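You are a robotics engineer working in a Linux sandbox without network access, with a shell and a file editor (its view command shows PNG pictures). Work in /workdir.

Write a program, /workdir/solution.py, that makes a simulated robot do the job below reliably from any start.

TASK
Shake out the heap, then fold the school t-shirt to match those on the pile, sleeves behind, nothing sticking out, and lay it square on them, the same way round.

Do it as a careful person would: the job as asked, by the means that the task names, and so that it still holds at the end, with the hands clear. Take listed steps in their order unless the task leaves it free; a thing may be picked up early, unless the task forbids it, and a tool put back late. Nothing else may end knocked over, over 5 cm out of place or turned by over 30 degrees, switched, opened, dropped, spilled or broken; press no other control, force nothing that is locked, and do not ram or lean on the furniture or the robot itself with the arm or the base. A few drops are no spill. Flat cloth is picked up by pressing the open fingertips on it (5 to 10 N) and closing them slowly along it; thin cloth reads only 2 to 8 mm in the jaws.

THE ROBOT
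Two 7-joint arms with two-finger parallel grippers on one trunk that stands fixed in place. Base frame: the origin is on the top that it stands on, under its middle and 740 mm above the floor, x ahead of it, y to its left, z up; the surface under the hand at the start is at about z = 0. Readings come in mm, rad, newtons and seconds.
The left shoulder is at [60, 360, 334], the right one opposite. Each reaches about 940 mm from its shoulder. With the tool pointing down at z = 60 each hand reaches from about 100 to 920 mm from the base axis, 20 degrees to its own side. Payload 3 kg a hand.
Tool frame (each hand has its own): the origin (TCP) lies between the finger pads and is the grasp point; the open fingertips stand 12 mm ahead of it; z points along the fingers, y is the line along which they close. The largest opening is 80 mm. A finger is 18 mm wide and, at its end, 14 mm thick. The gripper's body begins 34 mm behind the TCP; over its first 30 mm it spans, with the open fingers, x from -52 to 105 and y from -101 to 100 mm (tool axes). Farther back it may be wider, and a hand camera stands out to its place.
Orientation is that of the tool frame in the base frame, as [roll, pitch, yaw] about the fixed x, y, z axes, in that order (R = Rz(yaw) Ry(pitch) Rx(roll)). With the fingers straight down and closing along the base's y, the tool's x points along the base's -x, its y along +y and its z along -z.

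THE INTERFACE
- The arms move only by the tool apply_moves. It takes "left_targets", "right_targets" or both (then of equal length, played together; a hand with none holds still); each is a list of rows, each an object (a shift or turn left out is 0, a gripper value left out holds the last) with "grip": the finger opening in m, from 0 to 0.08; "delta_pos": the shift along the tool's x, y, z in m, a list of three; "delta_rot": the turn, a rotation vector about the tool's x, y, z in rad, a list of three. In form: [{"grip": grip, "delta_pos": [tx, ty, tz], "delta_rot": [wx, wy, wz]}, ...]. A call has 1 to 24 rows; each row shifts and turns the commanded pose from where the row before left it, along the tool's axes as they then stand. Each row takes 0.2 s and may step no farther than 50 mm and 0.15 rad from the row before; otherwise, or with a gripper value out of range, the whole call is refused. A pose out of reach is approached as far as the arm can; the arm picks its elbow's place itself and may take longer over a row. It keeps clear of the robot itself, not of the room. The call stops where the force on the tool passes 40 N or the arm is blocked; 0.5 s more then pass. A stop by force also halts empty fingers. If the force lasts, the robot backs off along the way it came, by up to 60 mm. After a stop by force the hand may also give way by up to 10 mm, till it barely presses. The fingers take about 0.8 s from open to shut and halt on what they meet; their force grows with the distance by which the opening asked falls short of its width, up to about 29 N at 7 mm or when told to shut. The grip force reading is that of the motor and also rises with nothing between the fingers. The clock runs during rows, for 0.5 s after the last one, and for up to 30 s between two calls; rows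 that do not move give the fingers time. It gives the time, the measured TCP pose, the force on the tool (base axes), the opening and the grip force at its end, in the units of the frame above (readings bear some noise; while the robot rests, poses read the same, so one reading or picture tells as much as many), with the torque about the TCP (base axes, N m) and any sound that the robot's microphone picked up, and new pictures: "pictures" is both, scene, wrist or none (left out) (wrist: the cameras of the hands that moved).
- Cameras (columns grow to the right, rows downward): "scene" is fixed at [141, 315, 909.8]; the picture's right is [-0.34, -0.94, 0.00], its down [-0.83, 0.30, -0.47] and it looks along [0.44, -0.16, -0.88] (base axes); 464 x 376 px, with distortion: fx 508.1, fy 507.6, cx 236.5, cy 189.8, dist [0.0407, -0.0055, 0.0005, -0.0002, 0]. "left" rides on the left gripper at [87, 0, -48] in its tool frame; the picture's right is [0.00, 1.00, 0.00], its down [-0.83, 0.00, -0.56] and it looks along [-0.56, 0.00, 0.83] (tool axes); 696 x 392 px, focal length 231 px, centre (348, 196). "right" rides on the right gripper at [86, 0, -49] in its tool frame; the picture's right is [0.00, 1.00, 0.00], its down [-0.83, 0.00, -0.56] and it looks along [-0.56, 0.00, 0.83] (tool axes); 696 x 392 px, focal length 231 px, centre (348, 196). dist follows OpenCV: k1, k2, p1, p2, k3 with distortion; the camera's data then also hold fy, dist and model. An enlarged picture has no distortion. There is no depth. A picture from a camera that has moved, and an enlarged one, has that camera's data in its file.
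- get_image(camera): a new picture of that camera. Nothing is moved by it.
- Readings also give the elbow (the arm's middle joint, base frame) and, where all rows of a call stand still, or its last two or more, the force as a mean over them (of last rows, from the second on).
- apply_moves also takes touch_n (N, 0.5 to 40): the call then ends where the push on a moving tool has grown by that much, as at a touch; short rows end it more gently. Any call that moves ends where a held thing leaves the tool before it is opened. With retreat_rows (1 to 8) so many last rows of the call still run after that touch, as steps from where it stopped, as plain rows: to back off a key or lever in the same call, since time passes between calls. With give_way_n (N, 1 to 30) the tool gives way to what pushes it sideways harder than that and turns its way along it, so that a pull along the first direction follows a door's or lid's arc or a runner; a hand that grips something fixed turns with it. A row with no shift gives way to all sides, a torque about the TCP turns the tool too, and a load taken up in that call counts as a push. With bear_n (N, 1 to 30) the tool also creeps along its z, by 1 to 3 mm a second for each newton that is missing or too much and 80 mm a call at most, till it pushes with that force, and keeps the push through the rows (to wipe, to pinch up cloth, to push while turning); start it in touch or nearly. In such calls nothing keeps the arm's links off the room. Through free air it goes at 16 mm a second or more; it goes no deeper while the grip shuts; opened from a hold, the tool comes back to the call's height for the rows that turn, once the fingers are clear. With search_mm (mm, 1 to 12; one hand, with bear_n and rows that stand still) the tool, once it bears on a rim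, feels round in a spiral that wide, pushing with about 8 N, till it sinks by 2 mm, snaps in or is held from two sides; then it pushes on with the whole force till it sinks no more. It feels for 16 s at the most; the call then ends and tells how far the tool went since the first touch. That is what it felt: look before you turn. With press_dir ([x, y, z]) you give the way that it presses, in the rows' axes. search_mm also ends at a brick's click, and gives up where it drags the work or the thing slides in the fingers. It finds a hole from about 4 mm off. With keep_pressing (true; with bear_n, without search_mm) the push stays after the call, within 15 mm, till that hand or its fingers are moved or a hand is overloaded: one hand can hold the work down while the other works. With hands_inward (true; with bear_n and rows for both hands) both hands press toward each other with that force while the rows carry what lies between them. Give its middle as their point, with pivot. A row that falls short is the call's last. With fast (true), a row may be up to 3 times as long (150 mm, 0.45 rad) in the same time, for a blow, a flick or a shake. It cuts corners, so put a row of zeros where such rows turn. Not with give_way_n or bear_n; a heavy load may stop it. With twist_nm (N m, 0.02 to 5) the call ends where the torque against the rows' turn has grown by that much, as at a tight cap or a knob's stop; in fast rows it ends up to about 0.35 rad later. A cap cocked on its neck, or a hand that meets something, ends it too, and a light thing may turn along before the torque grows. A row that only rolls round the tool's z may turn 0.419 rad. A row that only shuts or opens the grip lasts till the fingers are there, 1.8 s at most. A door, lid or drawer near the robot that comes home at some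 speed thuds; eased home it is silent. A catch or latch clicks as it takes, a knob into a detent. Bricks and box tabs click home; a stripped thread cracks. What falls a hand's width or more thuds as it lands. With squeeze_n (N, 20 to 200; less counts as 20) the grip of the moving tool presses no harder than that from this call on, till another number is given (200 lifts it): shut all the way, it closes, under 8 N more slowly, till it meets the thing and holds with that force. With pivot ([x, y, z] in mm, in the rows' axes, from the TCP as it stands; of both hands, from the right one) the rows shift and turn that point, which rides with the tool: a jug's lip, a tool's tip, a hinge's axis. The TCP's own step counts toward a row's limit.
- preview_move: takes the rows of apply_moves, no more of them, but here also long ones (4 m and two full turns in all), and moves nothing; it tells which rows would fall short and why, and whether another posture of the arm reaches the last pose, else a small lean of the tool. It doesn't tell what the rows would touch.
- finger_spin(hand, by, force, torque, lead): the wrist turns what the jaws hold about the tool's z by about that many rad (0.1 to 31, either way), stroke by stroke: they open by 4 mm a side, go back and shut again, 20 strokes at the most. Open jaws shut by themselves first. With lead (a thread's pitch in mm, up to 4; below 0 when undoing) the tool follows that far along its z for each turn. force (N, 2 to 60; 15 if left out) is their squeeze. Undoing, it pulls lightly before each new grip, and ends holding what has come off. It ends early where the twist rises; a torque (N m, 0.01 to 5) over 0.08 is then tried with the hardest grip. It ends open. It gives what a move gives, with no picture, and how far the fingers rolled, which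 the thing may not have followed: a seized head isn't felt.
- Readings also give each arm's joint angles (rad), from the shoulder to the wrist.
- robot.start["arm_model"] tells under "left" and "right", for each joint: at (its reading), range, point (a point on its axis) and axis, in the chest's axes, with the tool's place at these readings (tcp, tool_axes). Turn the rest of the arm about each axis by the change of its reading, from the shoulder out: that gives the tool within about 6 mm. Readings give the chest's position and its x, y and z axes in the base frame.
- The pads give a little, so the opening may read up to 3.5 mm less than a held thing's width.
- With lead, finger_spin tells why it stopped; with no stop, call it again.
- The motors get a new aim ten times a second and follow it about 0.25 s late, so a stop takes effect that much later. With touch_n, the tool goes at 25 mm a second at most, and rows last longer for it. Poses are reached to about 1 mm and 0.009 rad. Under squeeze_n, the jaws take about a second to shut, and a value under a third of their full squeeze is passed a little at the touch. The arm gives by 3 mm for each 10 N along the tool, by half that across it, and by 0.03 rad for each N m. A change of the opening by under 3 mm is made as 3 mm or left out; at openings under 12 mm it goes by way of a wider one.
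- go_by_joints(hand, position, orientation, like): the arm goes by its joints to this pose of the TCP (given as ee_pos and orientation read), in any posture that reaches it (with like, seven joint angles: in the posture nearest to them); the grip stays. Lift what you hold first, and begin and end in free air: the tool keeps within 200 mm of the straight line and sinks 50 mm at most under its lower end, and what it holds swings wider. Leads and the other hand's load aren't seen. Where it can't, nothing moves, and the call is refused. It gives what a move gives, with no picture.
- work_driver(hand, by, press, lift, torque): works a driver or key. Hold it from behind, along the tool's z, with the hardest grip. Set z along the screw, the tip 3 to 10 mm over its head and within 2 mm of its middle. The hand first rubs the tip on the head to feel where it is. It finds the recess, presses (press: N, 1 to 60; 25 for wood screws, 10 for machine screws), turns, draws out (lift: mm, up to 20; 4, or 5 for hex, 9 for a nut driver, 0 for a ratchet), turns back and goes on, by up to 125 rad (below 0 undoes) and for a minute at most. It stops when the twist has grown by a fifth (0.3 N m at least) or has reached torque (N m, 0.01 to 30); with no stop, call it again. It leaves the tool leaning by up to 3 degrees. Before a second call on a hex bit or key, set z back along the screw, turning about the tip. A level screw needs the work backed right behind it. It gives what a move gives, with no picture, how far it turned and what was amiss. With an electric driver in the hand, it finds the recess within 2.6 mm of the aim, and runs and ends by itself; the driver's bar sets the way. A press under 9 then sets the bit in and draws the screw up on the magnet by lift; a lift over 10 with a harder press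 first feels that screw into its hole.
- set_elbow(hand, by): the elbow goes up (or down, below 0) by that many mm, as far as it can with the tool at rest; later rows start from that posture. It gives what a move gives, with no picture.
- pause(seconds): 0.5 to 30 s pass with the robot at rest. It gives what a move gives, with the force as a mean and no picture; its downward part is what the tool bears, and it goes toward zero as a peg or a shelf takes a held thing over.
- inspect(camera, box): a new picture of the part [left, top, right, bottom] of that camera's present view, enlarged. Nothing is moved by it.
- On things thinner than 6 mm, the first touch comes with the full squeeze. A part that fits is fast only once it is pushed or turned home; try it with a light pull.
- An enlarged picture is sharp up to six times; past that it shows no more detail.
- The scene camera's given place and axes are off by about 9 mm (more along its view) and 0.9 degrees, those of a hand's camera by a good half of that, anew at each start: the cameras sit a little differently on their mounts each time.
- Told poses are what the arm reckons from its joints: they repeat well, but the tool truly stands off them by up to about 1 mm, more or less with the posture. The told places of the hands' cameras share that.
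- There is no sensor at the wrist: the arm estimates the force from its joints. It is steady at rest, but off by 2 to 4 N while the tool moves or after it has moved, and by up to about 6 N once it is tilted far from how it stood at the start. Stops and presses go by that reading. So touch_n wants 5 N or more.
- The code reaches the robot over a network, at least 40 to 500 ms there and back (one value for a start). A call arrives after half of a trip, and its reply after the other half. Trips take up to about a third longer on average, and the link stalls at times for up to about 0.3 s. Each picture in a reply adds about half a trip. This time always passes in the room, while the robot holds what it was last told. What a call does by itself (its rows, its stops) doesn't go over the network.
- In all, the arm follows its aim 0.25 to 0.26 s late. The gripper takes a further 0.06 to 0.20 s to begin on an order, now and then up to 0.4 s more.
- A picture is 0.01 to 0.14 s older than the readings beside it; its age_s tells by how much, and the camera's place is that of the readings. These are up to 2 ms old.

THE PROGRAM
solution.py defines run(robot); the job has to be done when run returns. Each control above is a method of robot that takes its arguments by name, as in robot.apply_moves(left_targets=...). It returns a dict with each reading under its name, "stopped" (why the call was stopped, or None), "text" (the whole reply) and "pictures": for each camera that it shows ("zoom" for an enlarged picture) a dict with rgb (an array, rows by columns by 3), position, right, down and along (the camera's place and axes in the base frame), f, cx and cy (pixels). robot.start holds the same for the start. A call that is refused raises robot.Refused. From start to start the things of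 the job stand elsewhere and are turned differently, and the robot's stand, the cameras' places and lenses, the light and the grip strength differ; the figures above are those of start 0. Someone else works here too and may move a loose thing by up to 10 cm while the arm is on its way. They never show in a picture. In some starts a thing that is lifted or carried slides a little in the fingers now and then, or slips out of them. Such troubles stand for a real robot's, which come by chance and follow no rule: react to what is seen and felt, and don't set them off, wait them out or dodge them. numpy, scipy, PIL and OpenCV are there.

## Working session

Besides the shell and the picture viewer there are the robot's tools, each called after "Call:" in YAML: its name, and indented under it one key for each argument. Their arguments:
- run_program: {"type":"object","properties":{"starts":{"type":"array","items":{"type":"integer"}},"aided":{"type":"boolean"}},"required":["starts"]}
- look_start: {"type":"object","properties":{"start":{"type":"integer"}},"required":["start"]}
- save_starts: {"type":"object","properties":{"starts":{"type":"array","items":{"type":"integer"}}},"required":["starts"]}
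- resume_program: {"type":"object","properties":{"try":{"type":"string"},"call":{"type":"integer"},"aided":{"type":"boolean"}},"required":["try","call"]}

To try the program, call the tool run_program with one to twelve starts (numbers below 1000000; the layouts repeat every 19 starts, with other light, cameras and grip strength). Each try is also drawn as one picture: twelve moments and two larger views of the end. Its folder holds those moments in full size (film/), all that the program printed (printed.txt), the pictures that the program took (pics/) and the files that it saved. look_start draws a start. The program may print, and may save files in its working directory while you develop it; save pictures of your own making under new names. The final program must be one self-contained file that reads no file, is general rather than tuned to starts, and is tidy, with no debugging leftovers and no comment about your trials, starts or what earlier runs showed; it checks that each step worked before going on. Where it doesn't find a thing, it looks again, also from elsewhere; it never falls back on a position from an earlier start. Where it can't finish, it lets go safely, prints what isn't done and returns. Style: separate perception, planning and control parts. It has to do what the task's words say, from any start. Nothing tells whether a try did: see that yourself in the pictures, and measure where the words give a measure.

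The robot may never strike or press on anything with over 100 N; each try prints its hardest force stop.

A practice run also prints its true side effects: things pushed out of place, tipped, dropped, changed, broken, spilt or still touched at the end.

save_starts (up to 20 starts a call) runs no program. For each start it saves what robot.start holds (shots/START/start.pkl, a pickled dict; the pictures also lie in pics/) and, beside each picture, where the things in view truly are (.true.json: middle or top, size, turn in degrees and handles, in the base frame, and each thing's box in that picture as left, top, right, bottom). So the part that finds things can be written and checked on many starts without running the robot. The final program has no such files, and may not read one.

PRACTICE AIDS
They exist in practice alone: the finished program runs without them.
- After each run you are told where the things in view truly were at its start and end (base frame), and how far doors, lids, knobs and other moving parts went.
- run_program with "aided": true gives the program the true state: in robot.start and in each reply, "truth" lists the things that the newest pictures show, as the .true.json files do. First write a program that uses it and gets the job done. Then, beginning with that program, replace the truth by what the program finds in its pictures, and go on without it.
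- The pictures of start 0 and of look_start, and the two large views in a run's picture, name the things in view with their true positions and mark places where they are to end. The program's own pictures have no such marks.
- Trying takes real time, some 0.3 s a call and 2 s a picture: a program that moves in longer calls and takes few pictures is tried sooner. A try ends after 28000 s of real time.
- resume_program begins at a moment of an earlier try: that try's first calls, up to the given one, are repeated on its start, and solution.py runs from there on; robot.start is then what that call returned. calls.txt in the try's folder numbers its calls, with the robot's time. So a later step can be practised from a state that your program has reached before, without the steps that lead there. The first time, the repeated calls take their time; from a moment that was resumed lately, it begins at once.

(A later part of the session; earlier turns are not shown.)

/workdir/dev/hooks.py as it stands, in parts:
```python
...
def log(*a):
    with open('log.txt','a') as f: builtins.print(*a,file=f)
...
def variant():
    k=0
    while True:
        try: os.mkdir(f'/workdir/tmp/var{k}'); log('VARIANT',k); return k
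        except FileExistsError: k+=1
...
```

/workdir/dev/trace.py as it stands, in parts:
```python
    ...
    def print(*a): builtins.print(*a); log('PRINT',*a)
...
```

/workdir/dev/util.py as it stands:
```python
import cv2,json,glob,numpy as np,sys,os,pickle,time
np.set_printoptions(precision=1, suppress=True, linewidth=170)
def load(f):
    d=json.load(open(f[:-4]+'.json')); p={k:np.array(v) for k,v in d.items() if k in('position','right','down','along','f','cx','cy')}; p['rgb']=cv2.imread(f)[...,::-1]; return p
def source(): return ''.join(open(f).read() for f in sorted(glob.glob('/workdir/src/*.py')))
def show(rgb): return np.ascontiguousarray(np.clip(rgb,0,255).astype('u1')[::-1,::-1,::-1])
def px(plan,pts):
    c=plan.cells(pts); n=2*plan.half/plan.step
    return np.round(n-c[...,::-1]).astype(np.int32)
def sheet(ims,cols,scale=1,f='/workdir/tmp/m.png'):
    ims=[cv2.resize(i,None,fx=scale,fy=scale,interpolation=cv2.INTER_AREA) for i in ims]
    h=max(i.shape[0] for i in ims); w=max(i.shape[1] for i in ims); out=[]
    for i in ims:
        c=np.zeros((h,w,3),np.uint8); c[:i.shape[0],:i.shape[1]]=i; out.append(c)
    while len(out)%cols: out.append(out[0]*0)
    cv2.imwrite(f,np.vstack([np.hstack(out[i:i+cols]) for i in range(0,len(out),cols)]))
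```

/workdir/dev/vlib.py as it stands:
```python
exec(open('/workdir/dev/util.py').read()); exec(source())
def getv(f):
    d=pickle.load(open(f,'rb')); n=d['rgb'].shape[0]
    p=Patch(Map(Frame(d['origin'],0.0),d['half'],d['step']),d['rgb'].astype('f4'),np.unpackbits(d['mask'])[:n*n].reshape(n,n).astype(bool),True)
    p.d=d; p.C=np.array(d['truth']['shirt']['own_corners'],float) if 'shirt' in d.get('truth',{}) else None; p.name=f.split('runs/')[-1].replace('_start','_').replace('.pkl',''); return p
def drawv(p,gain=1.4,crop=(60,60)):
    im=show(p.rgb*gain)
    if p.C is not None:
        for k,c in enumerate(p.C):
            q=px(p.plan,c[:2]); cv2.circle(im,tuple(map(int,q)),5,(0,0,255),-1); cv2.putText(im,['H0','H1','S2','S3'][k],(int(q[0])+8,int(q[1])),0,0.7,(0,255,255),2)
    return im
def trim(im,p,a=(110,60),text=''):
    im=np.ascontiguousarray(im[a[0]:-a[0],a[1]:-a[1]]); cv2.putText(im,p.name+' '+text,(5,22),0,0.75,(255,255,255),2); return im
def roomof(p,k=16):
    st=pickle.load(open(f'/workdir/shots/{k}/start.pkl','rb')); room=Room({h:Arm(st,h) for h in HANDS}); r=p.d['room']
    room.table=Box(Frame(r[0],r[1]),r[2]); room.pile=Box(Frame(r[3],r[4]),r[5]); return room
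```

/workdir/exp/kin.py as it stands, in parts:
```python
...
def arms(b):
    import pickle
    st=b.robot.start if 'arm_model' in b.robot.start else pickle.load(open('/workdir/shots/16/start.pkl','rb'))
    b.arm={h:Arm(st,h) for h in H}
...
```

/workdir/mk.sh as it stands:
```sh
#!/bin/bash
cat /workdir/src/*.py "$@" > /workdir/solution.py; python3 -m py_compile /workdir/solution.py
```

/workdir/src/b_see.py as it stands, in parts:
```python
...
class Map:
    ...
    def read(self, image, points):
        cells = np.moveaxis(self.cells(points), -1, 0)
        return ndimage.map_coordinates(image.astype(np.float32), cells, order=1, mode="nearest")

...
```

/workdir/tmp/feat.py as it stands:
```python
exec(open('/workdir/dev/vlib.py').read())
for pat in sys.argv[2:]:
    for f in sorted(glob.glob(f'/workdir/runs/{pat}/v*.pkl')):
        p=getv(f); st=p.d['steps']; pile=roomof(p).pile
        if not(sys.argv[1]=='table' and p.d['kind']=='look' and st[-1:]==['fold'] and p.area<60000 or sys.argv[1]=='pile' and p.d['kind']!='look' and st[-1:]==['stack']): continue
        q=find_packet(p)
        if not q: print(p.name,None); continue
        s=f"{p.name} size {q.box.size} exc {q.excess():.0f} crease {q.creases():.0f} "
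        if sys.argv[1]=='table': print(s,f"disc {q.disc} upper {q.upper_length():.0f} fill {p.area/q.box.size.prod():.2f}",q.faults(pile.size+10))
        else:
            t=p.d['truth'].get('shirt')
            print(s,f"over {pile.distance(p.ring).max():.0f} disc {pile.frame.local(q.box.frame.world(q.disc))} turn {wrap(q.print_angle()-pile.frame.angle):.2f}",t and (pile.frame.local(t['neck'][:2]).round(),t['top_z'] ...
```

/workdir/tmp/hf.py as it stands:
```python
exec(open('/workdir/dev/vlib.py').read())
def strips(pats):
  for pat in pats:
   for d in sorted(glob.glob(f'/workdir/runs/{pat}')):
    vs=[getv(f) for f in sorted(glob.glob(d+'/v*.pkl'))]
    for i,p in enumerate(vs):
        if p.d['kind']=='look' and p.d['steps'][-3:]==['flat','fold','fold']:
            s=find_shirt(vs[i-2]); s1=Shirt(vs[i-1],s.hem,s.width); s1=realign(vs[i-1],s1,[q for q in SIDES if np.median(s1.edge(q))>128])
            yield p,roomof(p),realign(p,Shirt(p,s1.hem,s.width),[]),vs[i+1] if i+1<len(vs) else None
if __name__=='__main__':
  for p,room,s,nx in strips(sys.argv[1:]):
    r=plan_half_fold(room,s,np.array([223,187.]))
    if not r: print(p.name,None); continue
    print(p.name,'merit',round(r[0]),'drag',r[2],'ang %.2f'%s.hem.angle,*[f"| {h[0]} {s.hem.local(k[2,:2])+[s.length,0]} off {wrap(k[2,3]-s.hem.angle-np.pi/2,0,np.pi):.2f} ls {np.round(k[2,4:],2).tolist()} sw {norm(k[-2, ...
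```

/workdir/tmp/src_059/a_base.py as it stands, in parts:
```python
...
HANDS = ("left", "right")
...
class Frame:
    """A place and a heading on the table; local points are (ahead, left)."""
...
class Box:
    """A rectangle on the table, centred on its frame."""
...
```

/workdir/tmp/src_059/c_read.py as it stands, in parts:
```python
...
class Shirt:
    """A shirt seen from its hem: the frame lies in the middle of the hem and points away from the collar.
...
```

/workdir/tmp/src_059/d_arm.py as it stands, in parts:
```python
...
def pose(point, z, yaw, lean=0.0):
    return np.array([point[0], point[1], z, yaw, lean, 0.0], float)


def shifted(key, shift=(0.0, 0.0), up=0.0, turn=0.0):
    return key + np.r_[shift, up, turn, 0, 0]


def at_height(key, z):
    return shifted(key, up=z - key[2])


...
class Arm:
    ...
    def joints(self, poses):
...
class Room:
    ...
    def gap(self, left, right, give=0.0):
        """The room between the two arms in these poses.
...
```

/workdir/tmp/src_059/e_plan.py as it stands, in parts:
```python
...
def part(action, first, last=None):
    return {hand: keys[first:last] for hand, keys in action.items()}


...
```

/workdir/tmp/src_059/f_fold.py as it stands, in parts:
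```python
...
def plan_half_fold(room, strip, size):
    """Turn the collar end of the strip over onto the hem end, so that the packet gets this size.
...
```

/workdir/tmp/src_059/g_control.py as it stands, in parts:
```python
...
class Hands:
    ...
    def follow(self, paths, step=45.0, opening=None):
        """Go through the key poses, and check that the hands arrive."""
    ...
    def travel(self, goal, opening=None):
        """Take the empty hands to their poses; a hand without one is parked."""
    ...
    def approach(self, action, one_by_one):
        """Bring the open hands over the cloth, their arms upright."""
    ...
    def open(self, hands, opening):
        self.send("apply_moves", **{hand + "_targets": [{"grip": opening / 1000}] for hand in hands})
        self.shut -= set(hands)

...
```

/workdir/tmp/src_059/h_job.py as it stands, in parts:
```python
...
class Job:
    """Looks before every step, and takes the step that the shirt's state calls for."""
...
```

Call:
run_program:
  starts: [123,124,126,127,128,129,131,132,133,135,136,137]
  aided: true

```text
start 123: the program ran to its end; ended at 449 s after 182 calls; force stops 0; side effects: none; picture: runs/059_start123/film.png
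truly, at the start (base frame, mm): blue school t-shirt middle [543.0, 378.0, 32.0], its own corners (two of the hem, then the upper outer ends) [[465.0, 365.0, 1.0], [536.0, 381.0, 1.0], [603.0, 286.0, 1.0], [480.0, 449.0, 1.0]], the middle of its top edge [629.0, 365.0, 5.0], 21% lying open; dial middle [800.0, -90.0, 208.0], turned to 0.0 degrees (shut 0.0, open 355.0); kitchen timer middle [800.0, -90.0, 177.0], turned 0.0 degrees; empty can middle [970.0, -50.0, 219.0], turned 0.0 degrees
truly, at the end (base frame, mm): blue school t-shirt middle [331.0, -371.0, 63.0], its own corners (two of the hem, then the upper outer ends) [[408.0, -338.0, 62.0], [395.0, -431.0, 63.0], [320.0, -436.0, 71.0], [359.0, -407.0, 71.0]], the middle of its top edge [453.0, -382.0, 52.0], 29% lying open
truly, parts that move: dial turns from 0 (shut) to 355 (open) degrees: 0 at the start, 0 to 0 on the way, 0 at the end; gadget drawer slides from 0 (shut) to 390 (open) mm: 0 at the start, 0 to 0 on the way, 0 at the end
Done: the shirt lies folded on the pile.

start 124: the program ran to its end; ended at 408 s after 182 calls; force stops 1, the hardest at 40 N; side effects: none; picture: runs/059_start124/film.png
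truly, at the start (base frame, mm): blue school t-shirt middle [490.0, 439.0, 32.0], its own corners (two of the hem, then the upper outer ends) [[414.0, 462.0, 1.0], [485.0, 444.0, 1.0], [502.0, 329.0, 1.0], [465.0, 530.0, 1.0]], the middle of its top edge [561.0, 388.0, 5.0], 21% lying open; dial middle [800.0, -40.0, 208.0], turned to 0.0 degrees (shut 0.0, open 355.0); kitchen timer middle [800.0, -40.0, 177.0], turned 0.0 degrees; empty can middle [970.0, 0.0, 219.0], turned 0.0 degrees; kitchen scale middle [830.0, -300.0, 169.0], turned 0.0 degrees
truly, at the end (base frame, mm): blue school t-shirt middle [431.0, 104.0, 13.0], its own corners (two of the hem, then the upper outer ends) [[451.0, 343.0, 2.0], [492.0, 128.0, 6.0], [454.0, -146.0, 23.0], [399.0, 289.0, 19.0]], the middle of its top edge [487.0, 46.0, 16.0], 35% lying open
truly, parts that move: dial turns from 0 (shut) to 355 (open) degrees: 0 at the start, 0 to 0 on the way, 0 at the end; gadget drawer slides from 0 (shut) to 390 (open) mm: 0 at the start, 0 to 0 on the way, 0 at the end; tub drawer slides from 0 (shut) to 390 (open) mm: 0 at the start, 0 to 0 on the way, 0 at the end; kitchen scale tare button slides from 0 (shut) to 2 (open) mm: -0 at the start, -0 to -0 on the way, -0 at the end
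Beginning anew: creased
Not done: the shirt is not folded and on the pile

start 126: the program ran to its end; ended at 299 s after 129 calls; force stops 0; side effects: none; picture: runs/059_start126/film.png
truly, at the start (base frame, mm): blue school t-shirt middle [495.0, 309.0, 32.0], its own corners (two of the hem, then the upper outer ends) [[416.0, 304.0, 1.0], [488.0, 313.0, 1.0], [545.0, 211.0, 1.0], [439.0, 385.0, 1.0]], the middle of its top edge [579.0, 287.0, 5.0], 20% lying open; dial middle [750.0, -190.0, 208.0], turned to 0.0 degrees (shut 0.0, open 355.0); kitchen timer middle [750.0, -190.0, 177.0], turned 0.0 degrees; empty can middle [920.0, -150.0, 219.0], turned 0.0 degrees
truly, at the end (base frame, mm): blue school t-shirt middle [295.0, -492.0, 65.0], its own corners (two of the hem, then the upper outer ends) [[385.0, -472.0, 61.0], [355.0, -538.0, 64.0], [304.0, -563.0, 60.0], [309.0, -471.0, 54.0]], the middle of its top edge [392.0, -508.0, 51.0], 26% lying open; folded school t-shirt middle [302.0, -493.0, 39.0], turned -99.0 degrees; folded school t-shirt middle [300.0, -494.0, 18.0], turned -102.0 degrees; laundry board middle [300.0, -489.0, 4.0], turned -101.0 degrees
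truly, parts that move: dial turns from 0 (shut) to 355 (open) degrees: 0 at the start, 0 to 0 on the way, 0 at the end; gadget drawer slides from 0 (shut) to 390 (open) mm: 0 at the start, 0 to 0 on the way, 0 at the end; tub drawer slides from 0 (shut) to 390 (open) mm: 0 at the start, 0 to 0 on the way, 0 at the end
Done: the shirt lies folded on the pile.

start 127: the program ran to its end; ended at 418 s after 181 calls; force stops 0; side effects: none; picture: runs/059_start127/film.png
truly, at the start (base frame, mm): blue school t-shirt middle [479.0, 457.0, 32.0], its own corners (two of the hem, then the upper outer ends) [[400.0, 466.0, 1.0], [473.0, 461.0, 1.0], [510.0, 351.0, 1.0], [438.0, 542.0, 1.0]], the middle of its top edge [557.0, 420.0, 5.0], 20% lying open; dial middle [750.0, -40.0, 208.0], turned to 0.0 degrees (shut 0.0, open 355.0); kitchen timer middle [750.0, -40.0, 177.0], turned 0.0 degrees; empty can middle [920.0, 0.0, 219.0], turned 0.0 degrees
truly, at the end (base frame, mm): blue school t-shirt middle [363.0, 41.0, 5.0], its own corners (two of the hem, then the upper outer ends) [[602.0, 198.0, 4.0], [558.0, -112.0, 4.0], [230.0, -154.0, 22.0], [271.0, 189.0, 1.0]], the middle of its top edge [178.0, 27.0, 2.0], 84% lying open
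truly, parts that move: dial turns from 0 (shut) to 355 (open) degrees: 0 at the start, 0 to 0 on the way, 0 at the end; kitchen scale tare button slides from 0 (shut) to 2 (open) mm: -0 at the start, -0 to -0 on the way, -0 at the end; gadget drawer slides from 0 (shut) to 390 (open) mm: 0 at the start, 0 to 0 on the way, 0 at the end; tub drawer slides from 0 (shut) to 390 (open) mm: 0 at the start, 0 to 0 on the way, 0 at the end
Looking again: stopped in row 13 (left hand): the arm was blocked (arm near the other arm); the commanded pose is now the measured one
Beginning anew: creased
Not done: the shirt is not folded and on the pile

start 128: the program ran to its end; ended at 428 s after 197 calls; force stops 0; side effects: none; picture: runs/059_start128/film.png
truly, at the start (base frame, mm): blue school t-shirt middle [555.0, 362.0, 32.0], its own corners (two of the hem, then the upper outer ends) [[475.0, 361.0, 1.0], [548.0, 366.0, 1.0], [599.0, 261.0, 1.0], [503.0, 441.0, 1.0]], the middle of its top edge [637.0, 335.0, 5.0], 21% lying open; dial middle [800.0, -140.0, 208.0], turned to 0.0 degrees (shut 0.0, open 355.0); kitchen timer middle [800.0, -140.0, 177.0], turned 0.0 degrees
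truly, at the end (base frame, mm): blue school t-shirt middle [373.0, -11.0, 7.0], its own corners (two of the hem, then the upper outer ends) [[575.0, 134.0, 2.0], [564.0, -172.0, 11.0], [248.0, -216.0, 3.0], [262.0, 219.0, 2.0]], the middle of its top edge [350.0, -14.0, 2.0], 72% lying open; folded school t-shirt middle [318.0, -439.0, 39.0], turned -119.0 degrees; folded school t-shirt middle [316.0, -430.0, 18.0], turned -122.0 degrees
truly, parts that move: dial turns from 0 (shut) to 355 (open) degrees: 0 at the start, 0 to 0 on the way, 0 at the end; gadget drawer slides from 0 (shut) to 390 (open) mm: 0 at the start, 0 to 0 on the way, 0 at the end
Beginning anew: off the pile's middle, creased
Not done: the shirt is not folded and on the pile

start 129: the program ran to its end; ended at 436 s after 173 calls; force stops 0; side effects: none; picture: runs/059_start129/film.png
truly, at the start (base frame, mm): blue school t-shirt middle [494.0, 278.0, 32.0], its own corners (two of the hem, then the upper outer ends) [[416.0, 291.0, 1.0], [488.0, 283.0, 1.0], [521.0, 171.0, 1.0], [457.0, 365.0, 1.0]], the middle of its top edge [571.0, 238.0, 5.0], 20% lying open; dial middle [750.0, -190.0, 208.0], turned to 0.0 degrees (shut 0.0, open 355.0); kitchen timer middle [750.0, -190.0, 177.0], turned 0.0 degrees
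truly, at the end (base frame, mm): blue school t-shirt middle [417.0, -38.0, 15.0], its own corners (two of the hem, then the upper outer ends) [[415.0, 144.0, 15.0], [396.0, 170.0, 10.0], [359.0, -71.0, 1.0], [416.0, -62.0, 46.0]], the middle of its top edge [413.0, -203.0, 2.0], 43% lying open; folded school t-shirt middle [307.0, -518.0, 39.0], turned -80.0 degrees; folded school t-shirt middle [307.0, -508.0, 18.0], turned -83.0 degrees; laundry board middle [304.0, -515.0, 4.0], turned -81.0 degrees
truly, parts that move: dial turns from 0 (shut) to 355 (open) degrees: 0 at the start, 0 to 0 on the way, 0 at the end; kitchen scale tare button slides from 0 (shut) to 2 (open) mm: -0 at the start, -0 to -0 on the way, -0 at the end; gadget drawer slides from 0 (shut) to 390 (open) mm: 0 at the start, 0 to 0 on the way, 0 at the end; tub drawer slides from 0 (shut) to 390 (open) mm: 0 at the start, 0 to 0 on the way, 0 at the end
Beginning anew: over the pile's edge, creased
Not done: the shirt is not folded and on the pile

start 131: the program ran to its end; ended at 437 s after 192 calls; force stops 0; side effects: none; picture: runs/059_start131/film.png
truly, at the start (base frame, mm): blue school t-shirt middle [490.0, 254.0, 32.0], its own corners (two of the hem, then the upper outer ends) [[416.0, 283.0, 1.0], [485.0, 260.0, 1.0], [493.0, 144.0, 1.0], [472.0, 347.0, 1.0]], the middle of its top edge [556.0, 198.0, 5.0], 20% lying open; dial middle [750.0, -190.0, 208.0], turned to 0.0 degrees (shut 0.0, open 355.0); kitchen timer middle [750.0, -190.0, 177.0], turned 0.0 degrees
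truly, at the end (base frame, mm): blue school t-shirt middle [493.0, 22.0, 12.0], its own corners (two of the hem, then the upper outer ends) [[403.0, -127.0, 9.0], [572.0, -194.0, 13.0], [410.0, 60.0, 27.0], [389.0, 132.0, 2.0]], the middle of its top edge [551.0, 232.0, 19.0], 44% lying open; folded school t-shirt middle [266.0, -524.0, 39.0], turned -98.0 degrees; folded school t-shirt middle [264.0, -526.0, 18.0], turned -100.0 degrees; laundry board middle [263.0, -520.0, 4.0], turned -99.0 degrees
truly, parts that move: dial turns from 0 (shut) to 355 (open) degrees: 0 at the start, 0 to 0 on the way, 0 at the end; gadget drawer slides from 0 (shut) to 390 (open) mm: 0 at the start, 0 to 0 on the way, 0 at the end; tub drawer slides from 0 (shut) to 390 (open) mm: 0 at the start, 0 to 0 on the way, 0 at the end
Looking again: stopped in row 14 (left hand): the arm was blocked (arm near the other arm); the commanded pose is now the measured one
Beginning anew: creased
Not done: the shirt is not folded and on the pile

start 132: the program ran to its end; ended at 306 s after 123 calls; force stops 0; side effects: none; picture: runs/059_start132/film.png
truly, at the start (base frame, mm): blue school t-shirt middle [538.0, 302.0, 32.0], its own corners (two of the hem, then the upper outer ends) [[458.0, 302.0, 1.0], [531.0, 306.0, 1.0], [582.0, 201.0, 1.0], [487.0, 382.0, 1.0]], the middle of its top edge [620.0, 275.0, 5.0], 21% lying open; dial middle [800.0, -140.0, 208.0], turned to 0.0 degrees (shut 0.0, open 355.0); kitchen timer middle [800.0, -140.0, 177.0], turned 0.0 degrees
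truly, at the end (base frame, mm): blue school t-shirt middle [296.0, -413.0, 63.0], its own corners (two of the hem, then the upper outer ends) [[374.0, -370.0, 66.0], [371.0, -452.0, 61.0], [333.0, -391.0, 55.0], [238.0, -328.0, 64.0]], the middle of its top edge [420.0, -396.0, 51.0], 29% lying open; folded school t-shirt middle [315.0, -414.0, 39.0], turned -84.0 degrees
truly, parts that move: dial turns from 0 (shut) to 355 (open) degrees: 0 at the start, 0 to 0 on the way, 0 at the end; gadget drawer slides from 0 (shut) to 390 (open) mm: 0 at the start, 0 to 0 on the way, 0 at the end
Done: the shirt lies folded on the pile.

start 133: the program ran to its end; ended at 348 s after 153 calls; force stops 0; side effects: none; picture: runs/059_start133/film.png
truly, at the start (base frame, mm): blue school t-shirt middle [548.0, 330.0, 32.0], its own corners (two of the hem, then the upper outer ends) [[473.0, 358.0, 1.0], [543.0, 336.0, 1.0], [553.0, 220.0, 1.0], [528.0, 423.0, 1.0]], the middle of its top edge [615.0, 276.0, 5.0], 21% lying open; dial middle [800.0, -140.0, 208.0], turned to 0.0 degrees (shut 0.0, open 355.0); kitchen timer middle [800.0, -140.0, 177.0], turned 0.0 degrees; empty can middle [970.0, -100.0, 219.0], turned 0.0 degrees
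truly, at the end (base frame, mm): blue school t-shirt middle [297.0, -452.0, 63.0], its own corners (two of the hem, then the upper outer ends) [[376.0, -427.0, 62.0], [355.0, -518.0, 59.0], [309.0, -512.0, 70.0], [312.0, -363.0, 65.0]], the middle of its top edge [427.0, -467.0, 51.0], 31% lying open; folded school t-shirt middle [316.0, -461.0, 39.0], turned -98.0 degrees; folded school t-shirt middle [315.0, -463.0, 18.0], turned -101.0 degrees; laundry board middle [314.0, -458.0, 4.0], turned -100.0 degrees
truly, parts that move: dial turns from 0 (shut) to 355 (open) degrees: 0 at the start, 0 to 0 on the way, 0 at the end; gadget drawer slides from 0 (shut) to 390 (open) mm: 0 at the start, 0 to 0 on the way, 0 at the end
Done: the shirt lies folded on the pile.

start 135: the program ran to its end; ended at 409 s after 168 calls; force stops 0; side effects: none; picture: runs/059_start135/film.png
truly, at the start (base frame, mm): blue school t-shirt middle [411.0, 501.0, 32.0], its own corners (two of the hem, then the upper outer ends) [[341.0, 464.0, 1.0], [404.0, 501.0, 1.0], [496.0, 430.0, 1.0], [330.0, 549.0, 1.0]], the middle of its top edge [497.0, 514.0, 5.0], 20% lying open; dial middle [750.0, 10.0, 208.0], turned to 0.0 degrees (shut 0.0, open 355.0); kitchen timer middle [750.0, 10.0, 177.0], turned 0.0 degrees; empty can middle [920.0, 50.0, 219.0], turned 0.0 degrees; kitchen scale middle [780.0, -250.0, 169.0], turned 0.0 degrees
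truly, at the end (base frame, mm): blue school t-shirt middle [430.0, 129.0, 14.0], its own corners (two of the hem, then the upper outer ends) [[496.0, 136.0, 27.0], [466.0, -122.0, 2.0], [403.0, 130.0, 1.0], [376.0, 330.0, 4.0]], the middle of its top edge [435.0, 234.0, 1.0], 38% lying open
truly, parts that move: dial turns from 0 (shut) to 355 (open) degrees: 0 at the start, 0 to 0 on the way, 0 at the end; kitchen scale tare button slides from 0 (shut) to 2 (open) mm: -0 at the start, -0 to -0 on the way, -0 at the end; gadget drawer slides from 0 (shut) to 390 (open) mm: 0 at the start, 0 to 0 on the way, 0 at the end; tub drawer slides from 0 (shut) to 390 (open) mm: 0 at the start, 0 to 0 on the way, 0 at the end
Beginning anew: creased
Not done: the shirt is not folded and on the pile

start 136: the program ran to its end; ended at 411 s after 180 calls; force stops 0; side effects: none; picture: runs/059_start136/film.png
truly, at the start (base frame, mm): blue school t-shirt middle [470.0, 476.0, 32.0], its own corners (two of the hem, then the upper outer ends) [[391.0, 471.0, 1.0], [463.0, 480.0, 1.0], [521.0, 379.0, 1.0], [414.0, 552.0, 1.0]], the middle of its top edge [554.0, 455.0, 5.0], 21% lying open; dial middle [750.0, 10.0, 208.0], turned to 0.0 degrees (shut 0.0, open 355.0); kitchen timer middle [750.0, 10.0, 177.0], turned 0.0 degrees; kitchen scale middle [780.0, -250.0, 169.0], turned 0.0 degrees; empty can middle [920.0, 50.0, 219.0], turned 0.0 degrees
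truly, at the end (base frame, mm): blue school t-shirt middle [450.0, 56.0, 17.0], its own corners (two of the hem, then the upper outer ends) [[410.0, 240.0, 2.0], [458.0, 265.0, 5.0], [486.0, 56.0, 1.0], [418.0, -49.0, 6.0]], the middle of its top edge [467.0, -131.0, 2.0], 36% lying open
truly, parts that move: dial turns from 0 (shut) to 355 (open) degrees: 0 at the start, 0 to 0 on the way, 0 at the end; gadget drawer slides from 0 (shut) to 390 (open) mm: 0 at the start, 0 to 0 on the way, 0 at the end; tub drawer slides from 0 (shut) to 390 (open) mm: 0 at the start, 0 to 0 on the way, 0 at the end; kitchen scale tare button slides from 0 (shut) to 2 (open) mm: -0 at the start, -0 to -0 on the way, -0 at the end
Beginning anew: creased
Not done: the shirt is not folded and on the pile

start 137: the program ran to its end; ended at 440 s after 204 calls; force stops 0; side effects: none; picture: runs/059_start137/film.png
truly, at the start (base frame, mm): blue school t-shirt middle [471.0, 476.0, 32.0], its own corners (two of the hem, then the upper outer ends) [[393.0, 460.0, 1.0], [463.0, 478.0, 1.0], [534.0, 385.0, 1.0], [405.0, 544.0, 1.0]], the middle of its top edge [557.0, 465.0, 5.0], 21% lying open; dial middle [750.0, 10.0, 208.0], turned to 0.0 degrees (shut 0.0, open 355.0); kitchen timer middle [750.0, 10.0, 177.0], turned 0.0 degrees; kitchen scale middle [780.0, -250.0, 169.0], turned 0.0 degrees
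truly, at the end (base frame, mm): blue school t-shirt middle [384.0, 16.0, 10.0], its own corners (two of the hem, then the upper outer ends) [[367.0, 217.0, 4.0], [453.0, 212.0, 2.0], [509.0, -50.0, 8.0], [381.0, -23.0, 22.0]], the middle of its top edge [341.0, -133.0, 7.0], 65% lying open
truly, parts that move: dial turns from 0 (shut) to 355 (open) degrees: 0 at the start, 0 to 0 on the way, 0 at the end; gadget drawer slides from 0 (shut) to 390 (open) mm: 0 at the start, 0 to 0 on the way, 0 at the end; tub drawer slides from 0 (shut) to 390 (open) mm: 0 at the start, 0 to 0 on the way, 0 at the end; kitchen scale tare button slides from 0 (shut) to 2 (open) mm: -0 at the start, -0 to -0 on the way, -0 at the end
Beginning anew: off the pile's middle, creased
Not done: the shirt is not folded and on the pile
```

```bash
cd /workdir; python tmp/feat.py table '059_*'; python tmp/feat.py pile '059_*'; cat > tmp/sq2.py <<'E'
# rows of: strip, packet, pile
exec(open('/workdir/dev/vlib.py').read())
ims=[]
for pat in sys.argv[2:]:
  for d in sorted(glob.glob(f'/workdir/runs/{pat}')):
    vs=[getv(f) for f in sorted(glob.glob(d+'/v*.pkl'))]
    for i in [i for i,p in enumerate(vs) if p.d['kind']=='look' and p.d['steps'][-3:]==['flat','fold','fold']]:
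        row=[vs[i]]+[p for p in vs[i+1:i+2] if p.d['kind']=='look']+[p for p in vs[i+2:i+4] if p.d['kind']!='look' and p.d['steps'][-1]=='stack'][:1]
        for j,p in enumerate(row):
            im=show(p.rgb*1.25); n=im.shape[0]//2; w=150
            im=np.ascontiguousarray(im[n-230:n+230,n-130:n+130] if j==0 else cv2.resize(im[n-153:n+153,n-140:n+140],(420,460))); cv2.putText(im,p.name[4:],(4,18),0,0.65,(0,0,0),2); row[j]=im
        im=np.concatenate(row,1); ims.append(np.pad(im,((0,0),(0,1100-im.shape[1]),(0,0))))
sheet(ims,3,float(sys.argv[1]))
E
python tmp/sq2.py 0.6 '059_*'
```

```text
059_123/v11 size [222.6 184.6] exc 3 crease 292  disc [-6.8 -3.8] upper 221 fill 0.95 []
059_124/v09 size [223.1 193.3] exc 3 crease 991  disc [-6.7  0.8] upper 221 fill 0.94 ['creased']
059_126/v07 size [217.8 184.2] exc 8 crease 271  disc [-6.5  4.1] upper 218 fill 0.95 []
059_127/v09 size [204.2 195.1] exc 8 crease 1301  disc [ 6.9 10.5] upper 225 fill 0.96 ['creased']
059_128/v08 size [223.5 189.5] exc 4 crease 722  disc [-2.3 10.7] upper 225 fill 0.94 []
059_129/v07 size [230.6 191.4] exc 7 crease 49  disc [0.3 3. ] upper 232 fill 0.95 []
059_131/v08 size [210.  179.4] exc 7 crease 483  disc [-14.1  11.3] upper 207 fill 0.97 []
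059_132/v07 size [221.2 187.4] exc 6 crease 218  disc [-13.8   6.9] upper 213 fill 0.96 []
059_133/v09 size [233.3 194.3] exc 5 crease 290  disc [-8.8  7.7] upper 224 fill 0.94 []
059_135/v07 size [215.4 191. ] exc 4 crease 374  disc [-13.5  -5.8] upper 210 fill 0.96 []
059_136/v07 size [216.5 193.7] exc 5 crease 468  disc [-11.8  -0.1] upper 212 fill 0.93 []
059_137/v07 size [214.3 183.8] exc 9 crease 323  disc [-5.1 -8.8] upper 218 fill 0.96 []
059_123/v13 size [229.6 190.8] exc 7 crease 164  over 22 disc [15.9 -7. ] turn -0.08 (array([121., -15.]), 88.0) []
059_126/v09 size [213.7 183.4] exc 5 crease 66  over 10 disc [8.9 0.9] turn 0.01 (array([94., -1.]), 88.0) []
059_128/v10 size [228.1 192.6] exc 6 crease 967  over 24 disc [22.5  2.7] turn 0.13 (array([109., -18.]), 92.0) ["off the pile's middle", 'creased']
059_129/v09 size [219.  207.2] exc 12 crease 635  over 29 disc [3.7 5.1] turn 0.05 (array([83.,  7.]), 90.0) ["over the pile's edge", 'creased']
059_131/v10 size [210.7 178.9] exc 5 crease 1165  over 10 disc [-23.2  15.2] turn -0.06 (array([12., 27.]), 113.0) ['creased']
059_132/v09 size [225.5 188.6] exc 2 crease 126  over 13 disc [-7.4  5.9] turn 0.11 (array([107.,   8.]), 92.0) []
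059_133/v11 size [237.8 193.6] exc 4 crease 455  over 17 disc [-3.7 10.9] turn -0.05 (array([114.,  10.]), 85.0) []
059_135/v09 size [225.3 186.3] exc 7 crease 1517  over 18 disc [-16.9  -7.1] turn 0.09 (array([ 85., -16.]), 99.0) ['creased']
059_136/v09 size [213.1 190.6] exc 5 crease 759  over 14 disc [-10.5  -7.5] turn 0.09 (array([92., -1.]), 94.0) ['creased']
059_137/v09 size [226.5 189.8] exc 6 crease 588  over 21 disc [ 17.4 -16.5] turn 0.06 (array([119., -24.]), 90.0) ["off the pile's middle", 'creased']
```

View /workdir/tmp/m.png

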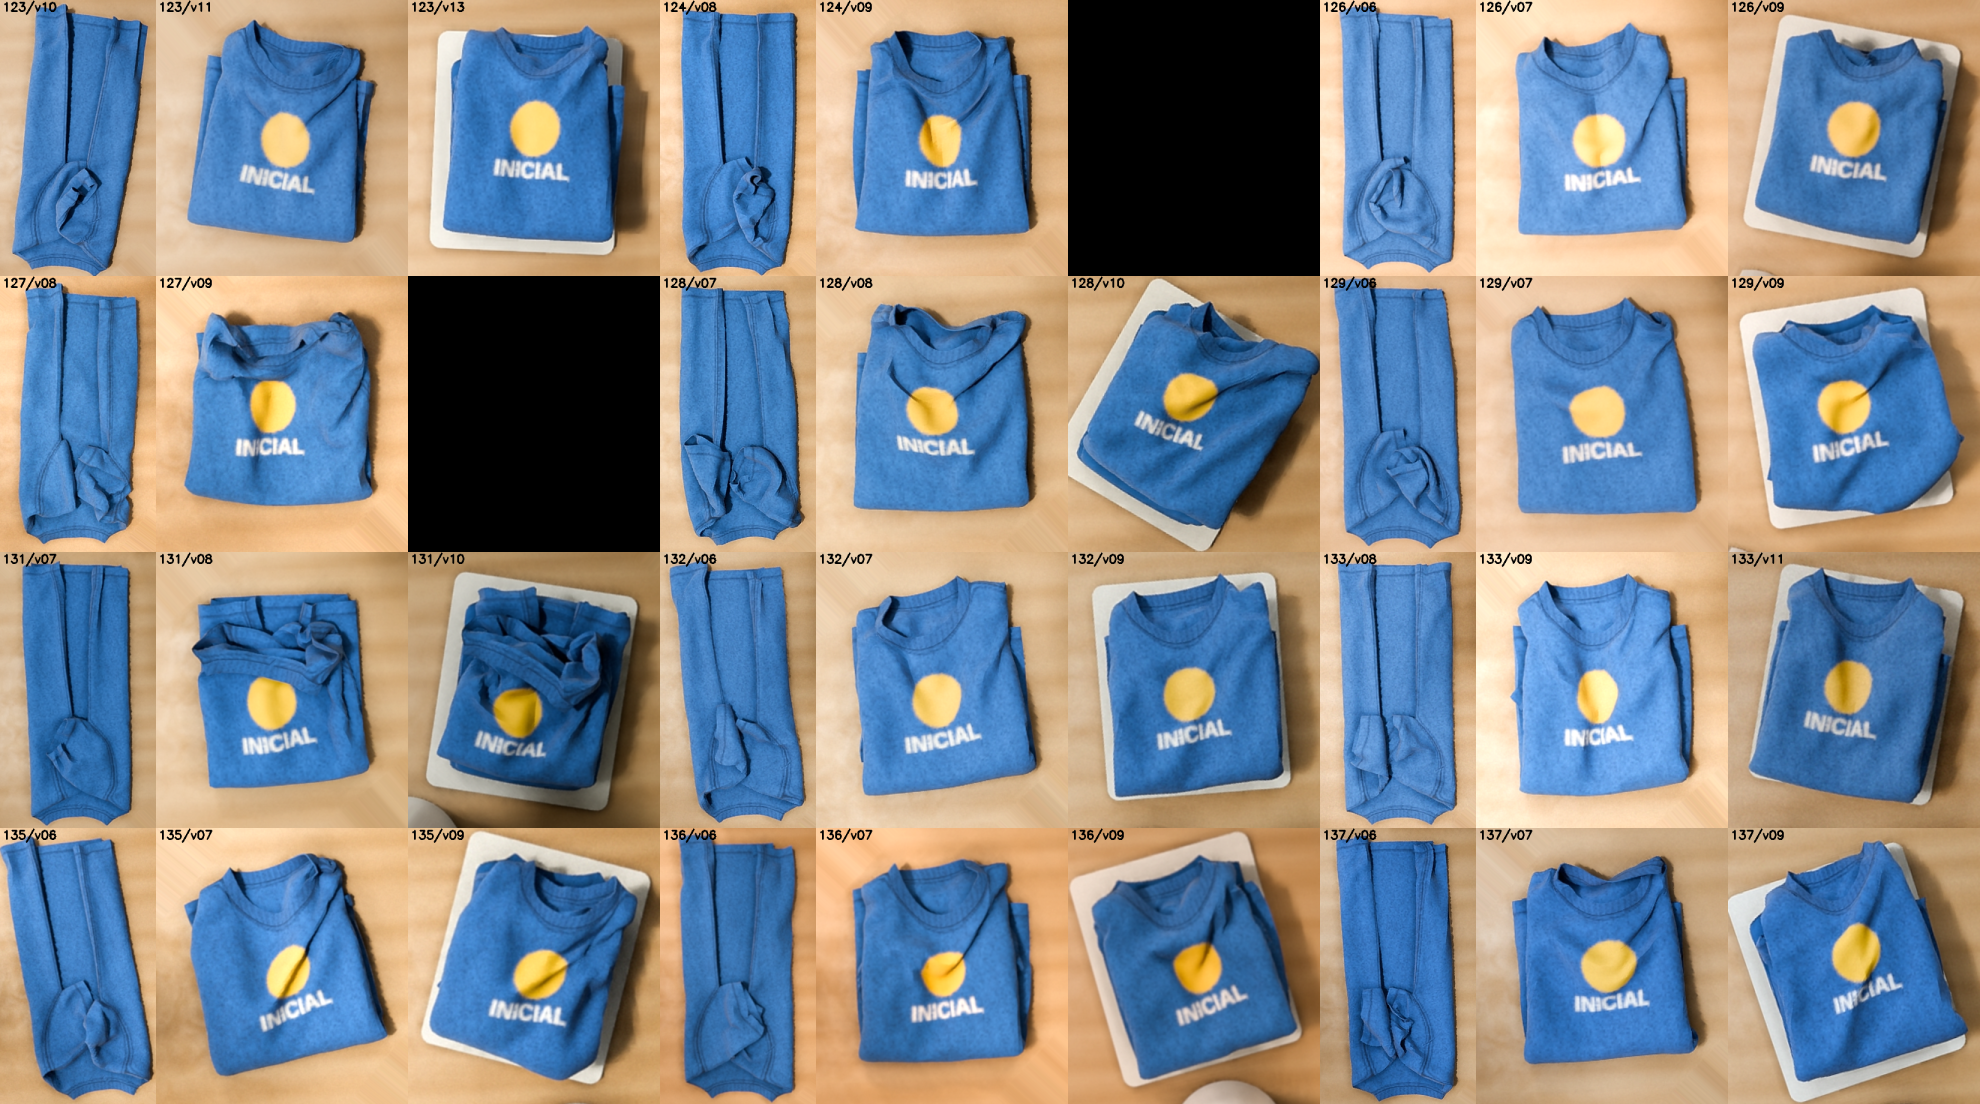

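```bash
cd /workdir; for k in 127 131; do grep -n -B9 -A1 -E "^#.*blocked" runs/059_start$k/log.txt | cut -c1-300; done; grep -n -A12 plan_half_fold runs/059_start13[36]/log.txt | grep -E "half_fold|PREVIEW|bear_n" | cut -c1-260; tail -5 runs/059_start127/calls.txt | cut -c1-300
```

```text
130-   plan_half_fold 0.2s (28, {'left': [[221.0, 114.0], [501.0, 99.0]], 'right': [[224.0, -37.0], [481.0, -52.0]]}, 'drag', np.int64(108), 'fold', -179)
131-#110 apply  t=250/689 l:[198 118  91] F[-2  0  1] w41.7 q r:[203 -38  95] F[ 0  2 -1] w42.0 q 
132-#111 apply  t=251/689 r:[202 -38 180] F[ 0  0 -1] w42.0 q 
133-#112 go_by ['hand'] t=253/691 r:[202 -38 180] F[-1  1  0] w42.0 q 
134-#113 apply  t=255/692 l:[200 115  95] F[-1  1  0] w41.7 q r:[203 -37  93] F[0 0 0] w42.0 q 
135-#114 apply  t=256/697 l:[200 114  25] F[-2  2  0] w41.7 q r:[202 -36  26] F[-2  0 -1] w42.0 q 
136-#115 apply ['bear_n'] t=259/714 l:[221 114  18] F[-3  0  6] w4.8 q r:[224 -36  17] F[-3  0  6] w6.4 q 
137-    every row is in reach
138-   PREVIEW True {'left': [258.42, 112.07, 183.13, -1.63, -0.1, -0.09], 'right': [252.87, -38.87, 174.38, 1.52, -0.11, 0.06]}
139:#117 apply  t=265/754 l:[427 103 127] F[-1  0  0] w4.2 q r:[412 -48 121] F[-1  0 -1] w4.6 q stopped in row 13 (left hand): the arm was blocked (arm near the other arm); the commanded pose is now the measured one
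140-PRINT Looking again: stopped in row 13 (left hand): the arm was blocked (arm near the other arm); the commanded pose is now the measured one
141:#118 apply  t=266/759 l:[427 103 124] F[ 0 -1 -1] w4.2 q r:[412 -48 117] F[-1  1 -2] w4.6 q stopped in row 2 (left hand): the arm was blocked (arm near the other arm); the commanded pose is now the measured one
142-#119 apply  t=267/767 l:[427 103 124] F[ 0  0 -1] w50.0 q r:[412 -48 118] F[-1  1 -2] w49.8 q 
118-   plan_half_fold 0.1s (22, {'left': [[209.0, 52.0], [502.0, 62.0]], 'right': [[221.0, -84.0], [499.0, -74.0]]}, 'drag', np.int64(108), 'fold', -197)
119-#101 apply  t=246/595 l:[186  53  94] F[-2  0 -1] w41.9 q r:[198 -85  96] F[ 0  0 -1] w41.9 q 
120-#102 apply  t=248/596 l:[186  52 180] F[-3 -2  0] w41.9 q 
121-#103 go_by ['hand'] t=249/598 l:[187  52 180] F[ 0  0 -1] w41.9 q 
122-#104 apply  t=250/599 l:[187  52  94] F[ 0 -1  1] w41.9 q r:[200 -84  94] F[0 0 0] w41.9 q 
123-#105 apply  t=252/602 l:[188  51  25] F[-2 -1  1] w41.9 q r:[200 -84  25] F[ 0  0 -2] w41.9 q 
124-#106 apply ['bear_n'] t=255/619 l:[209  51  16] F[-4  0  6] w3.4 q r:[220 -84  16] F[-3  0  6] w4.7 q 
125-    every row is in reach
126-   PREVIEW True {'left': [251.24, 53.53, 187.81, -1.54, -0.11, -0.06], 'right': [257.75, -82.64, 182.4, 1.61, -0.1, 0.08]}
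127:#108 apply  t=260/652 l:[415  60 136] F[-2 -4  0] w2.2 q r:[418 -75 135] F[ 1  0 -1] w4.0 q stopped in row 14 (left hand): the arm was blocked (arm near the other arm); the commanded pose is now the measured one
128-PRINT Looking again: stopped in row 14 (left hand): the arm was blocked (arm near the other arm); the commanded pose is now the measured one
runs/059_start133/log.txt:98:   plan_half_fold 0.1s (36, {'left': [[230.0, 83.0], [543.0, 81.0]], 'right': [[232.0, -77.0], [540.0, -79.0]]}, 'drag', np.int64(72), 'fold', -195)
runs/059_start133/log.txt-106-#92 apply ['bear_n'] t=216/527 l:[ 304 -208   16] F[-2  0  7] w3.2 q r:[ 597 -125   15] F[-2 -2  6] w2.6 q 
runs/059_start133/log.txt-108-   PREVIEW True {'left': [301.66, -171.73, 85.52, 0.01, -0.08, 0.18], 'right': [596.18, -112.17, 41.26, 0.01, 0.0, 0.0]}
runs/059_start133/log.txt:132:   plan_half_fold 0.1s (37, {'left': [[231.0, 81.0], [538.0, 89.0]], 'right': [[235.0, -73.0], [542.0, -66.0]]}, 'drag', np.int64(72), 'fold', -194)
runs/059_start133/log.txt-135-#114 apply ['bear_n'] t=266/656 l:[230  82  17] F[-2  0  4] w2.9 q r:[236 -72  16] F[-2  0  6] w7.0 q 
runs/059_start133/log.txt-137-   PREVIEW True {'left': [301.45, 82.96, 179.45, -1.55, -0.1, -0.08], 'right': [305.19, -71.28, 179.27, 1.59, -0.1, 0.09]}
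runs/059_start136/log.txt:65:   plan_half_fold 0.2s (30, {'left': [[218.0, 131.0], [476.0, 136.0]], 'right': [[211.0, -29.0], [487.0, -24.0]]}, 'drag', np.int64(108), 'fold', -193)
runs/059_start136/log.txt-71-#64 apply ['bear_n'] t=147/377 l:[575 -61  14] F[-2 -3  8] w2.4 q r:[ 285 -143   17] F[-2 -1  7] w3.8 q[-0.8 -0.8  2.2  2.8  1.6  0.5  0.6] 
runs/059_start136/log.txt-73-   PREVIEW True {'left': [574.52, -47.98, 37.86, 0.05, 0.0, 0.0], 'right': [282.29, -114.5, 71.17, -0.74, 0.0, -0.2]}
runs/059_start136/log.txt:97:   plan_half_fold 0.2s (23, {'left': [[222.0, 141.0], [474.0, 144.0]], 'right': [[208.0, -9.0], [493.0, -6.0]]}, 'drag', np.int64(108), 'fold', -192)
runs/059_start136/log.txt-100-#86 apply ['bear_n'] t=195/491 l:[223 141  18] F[-4 -1  4] w2.4 q r:[209  -9  16] F[1 2 6] w3.5 q 
runs/059_start136/log.txt-102-   PREVIEW True {'left': [249.33, 141.0, 171.93, -1.56, -0.1, -0.08], 'right': [247.27, -8.95, 184.52, 1.58, -0.11, 0.06]}
177 408.2 s apply_moves
178 409.9 s apply_moves
179 411.2 s apply_moves
180 412.5 s apply_moves
181 417.5 s apply_moves
```

```bash
cd /workdir; cat exp/e46.py; cat tmp/pk.py; grep -c . tmp/rooms.pkl
```

```text
import re
def main(spy):
    v=variant(); rooms=pickle.load(open('/workdir/tmp/rooms.pkl','rb')); keys=list(rooms)
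    job=Job(spy); H=job.hands; room=job.room; rng=np.random.default_rng(v)
    def short(paths,step):
        rows=H.rows(paths,step); t=spy.r.preview_move(**{h+'_targets':r[:24] for h,r in rows.items()})['text']
        m=re.findall(r'(left|right) hand would fall short: row ([\d, ]+) \(row \d+: ([^;]*); short by ([\d.]+)',t)
        return f"n{len(rows['left'])}:"+(','.join(f"{a[0]}{b.split(',')[0]}x{b.count(',')+1}{'M' if 'other arm' in c else 'R'}{float(d):.0f}" for a,b,c,d in m) or ('ok' if 'fall short' not in t else t))
    for i in range(3):
        k=keys[(3*v+i)%17]; r=rooms[k]; room.table=Box(Frame(r[0],r[1]),r[2]).grown(10); room.pile=Box(Frame(r[3],r[4]),r[5])
        pk=Box(Frame(np.array([rng.uniform(430,480),rng.uniform(-20,70)]),rng.uniform(-.1,.15)),np.array([222,rng.uniform(176,194)]))
        plan=plan_lift(room,pk,222,428); log('CASE',k,pk.frame.origin,plan and round(plan[0]))
        if not plan: continue
        _,action,drop=plan
        try:
            H.approach(action,True); H.follow(part(action,4,6),32)
            res={}
            for lean in (0,.13,.26,.39):
                for step in (32,20): res[lean,step]=short(room.leaned_apart(part(action,6),lean),step)
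            log('  TRANSFER',res)
            ok=[q for q in res if res[q].endswith('ok')]
            lean,step=(ok[0] if v<6 else ([q for q in ok if q[0]>=.26]+ok)[0]) if ok else (.26,20); log('  TAKE',lean,step)
            H.follow(room.leaned_apart(part(action,6),lean),step); log('  Q',*[np.round(H.reading[h+'_joint angles'],1) for h in HANDS])
            ways=plan_lay_on_pile(room,H.poses(),222,drop)
            res=[short(part(w,0,-2),30) for w in ways]
            log('  LAY',*[f"\n     heel {room.pile.frame.local(w['left'][0][:2])[0]+111:.0f} L{np.round(w['left'][0][4:],2).tolist()} R{np.round(w['right'][0][4:],2).tolist()} {q}" for w,q in zip(ways,res)])
            ok=[w for w,q in zip(ways,res) if q.endswith('ok')]
            if ok: H.follow(part(ok[0],0,1),30); log('  REST',short(part(ok[0],1,-2),24)); H.follow(part(ok[0],1),24); log('  SUCCESS')
        except Trouble as t: log('  TROUBLE',t)
        H.travel({})
exec(open('/workdir/dev/vlib.py').read())
ims=[]
for n in sys.argv[3:]:
    p=getv(f'/workdir/runs/{n}.pkl'); q=find_packet(p); im=show(p.rgb*1.25); c=im.shape[0]//2
    if q: cv2.polylines(im,[px(p.plan,q.box.corners())],True,(0,0,255),1); t=p.d['truth']['shirt']; print(n,q.box.frame.origin,round(q.box.frame.angle,2),q.box.size,'exc %.0f'%q.excess(),'disc',q.disc,'fill %.2f'%(p.area/q.box.size.prod()),'top',t['top_z'],'own',q.box.frame.local(np.array(t['own_corners'])[:,:2]).round().tolist(),'neck',q.box.frame.local(t['neck'][:2]).round())
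    im=np.ascontiguousarray(im[c-150:c+150,c-130:c+130]); cv2.putText(im,p.name,(4,16),0,0.55,(0,0,0),2); ims.append(im)
sheet(ims,int(sys.argv[1]),float(sys.argv[2]))
161
```

```bash
cd /workdir; cat > tmp/mkstrips.py <<'E'
import sys; a=sys.argv; __name__='x'
exec(open('/workdir/tmp/hf.py').read())
out={}
for p,room,s,nx in strips(['058_*','059_*']):
    out[p.name[:7]]=(p.d['room'],s.hem.origin,s.hem.angle,s.width,s.outline)
pickle.dump(out,open('/workdir/tmp/strips.pkl','wb')); print(list(out))
E
python tmp/mkstrips.py; cat > exp/e48.py <<'E'
def main(spy):
    v=variant(); S=pickle.load(open('/workdir/tmp/strips.pkl','rb')); k=['059_127','059_131','058_116','058_117'][v%4]
    job=Job(spy); H=job.hands; room=job.room; r,o,a,w,out=S[k]
    room.table=Box(Frame(r[0],r[1]),r[2]); room.pile=Box(Frame(r[3],r[4]),r[5]); s=Shirt(None,Frame(o,a),w); s.outline=out; s.length=-out[:,0].min()
    action=plan_half_fold(room,s,r[5]+10)[1]
    def q(tag): log('   ',tag,*[f"{h[0]} {np.round(H.reading[h+'_joint angles'],2).tolist()} el {np.round(H.reading[h+'_elbow'])} want {np.round(room.arms[h].joints(H.pose(h)),2).tolist()}" for h in HANDS],'gap %.0f'%room.gap(H.pose('left'),H.pose('right')))
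    for mode in ('whole','steps'):
        log('CASE',k,mode)
        try:
            H.approach(action,False); H.follow({h:[shifted(ks[2],up=8)] for h,ks in action.items()}); q('start')
            if mode=='whole': H.follow(part(action,3,-2)); q('end')
            else:
                for i in range(3,len(action['left'])-2): H.follow(part(action,i,i+1)); q(i)
        except Trouble as t:
            log('  TROUBLE',t); q('blocked'); cv2.imwrite(f'blk_{mode}.png',spy.get_image(camera='scene')['pictures']['scene']['rgb'][...,::-1])
        with contextlib.suppress(Trouble): H.follow({h:[at_height(H.pose(h),250)] for h in HANDS})
        H.travel({})
E
rm -rf tmp/var[0-9]*; ./mk.sh dev/hooks.py dev/trace.py exp/e48.py
```

```text
['058_108', '058_109', '058_110', '058_111', '058_112', '058_113', '058_114', '058_116', '058_117', '058_118', '058_120', '058_122', '059_123', '059_124', '059_126', '059_127', '059_128', '059_129', '059_131', '059_132', '059_133', '059_135', '059_136', '059_137']
```

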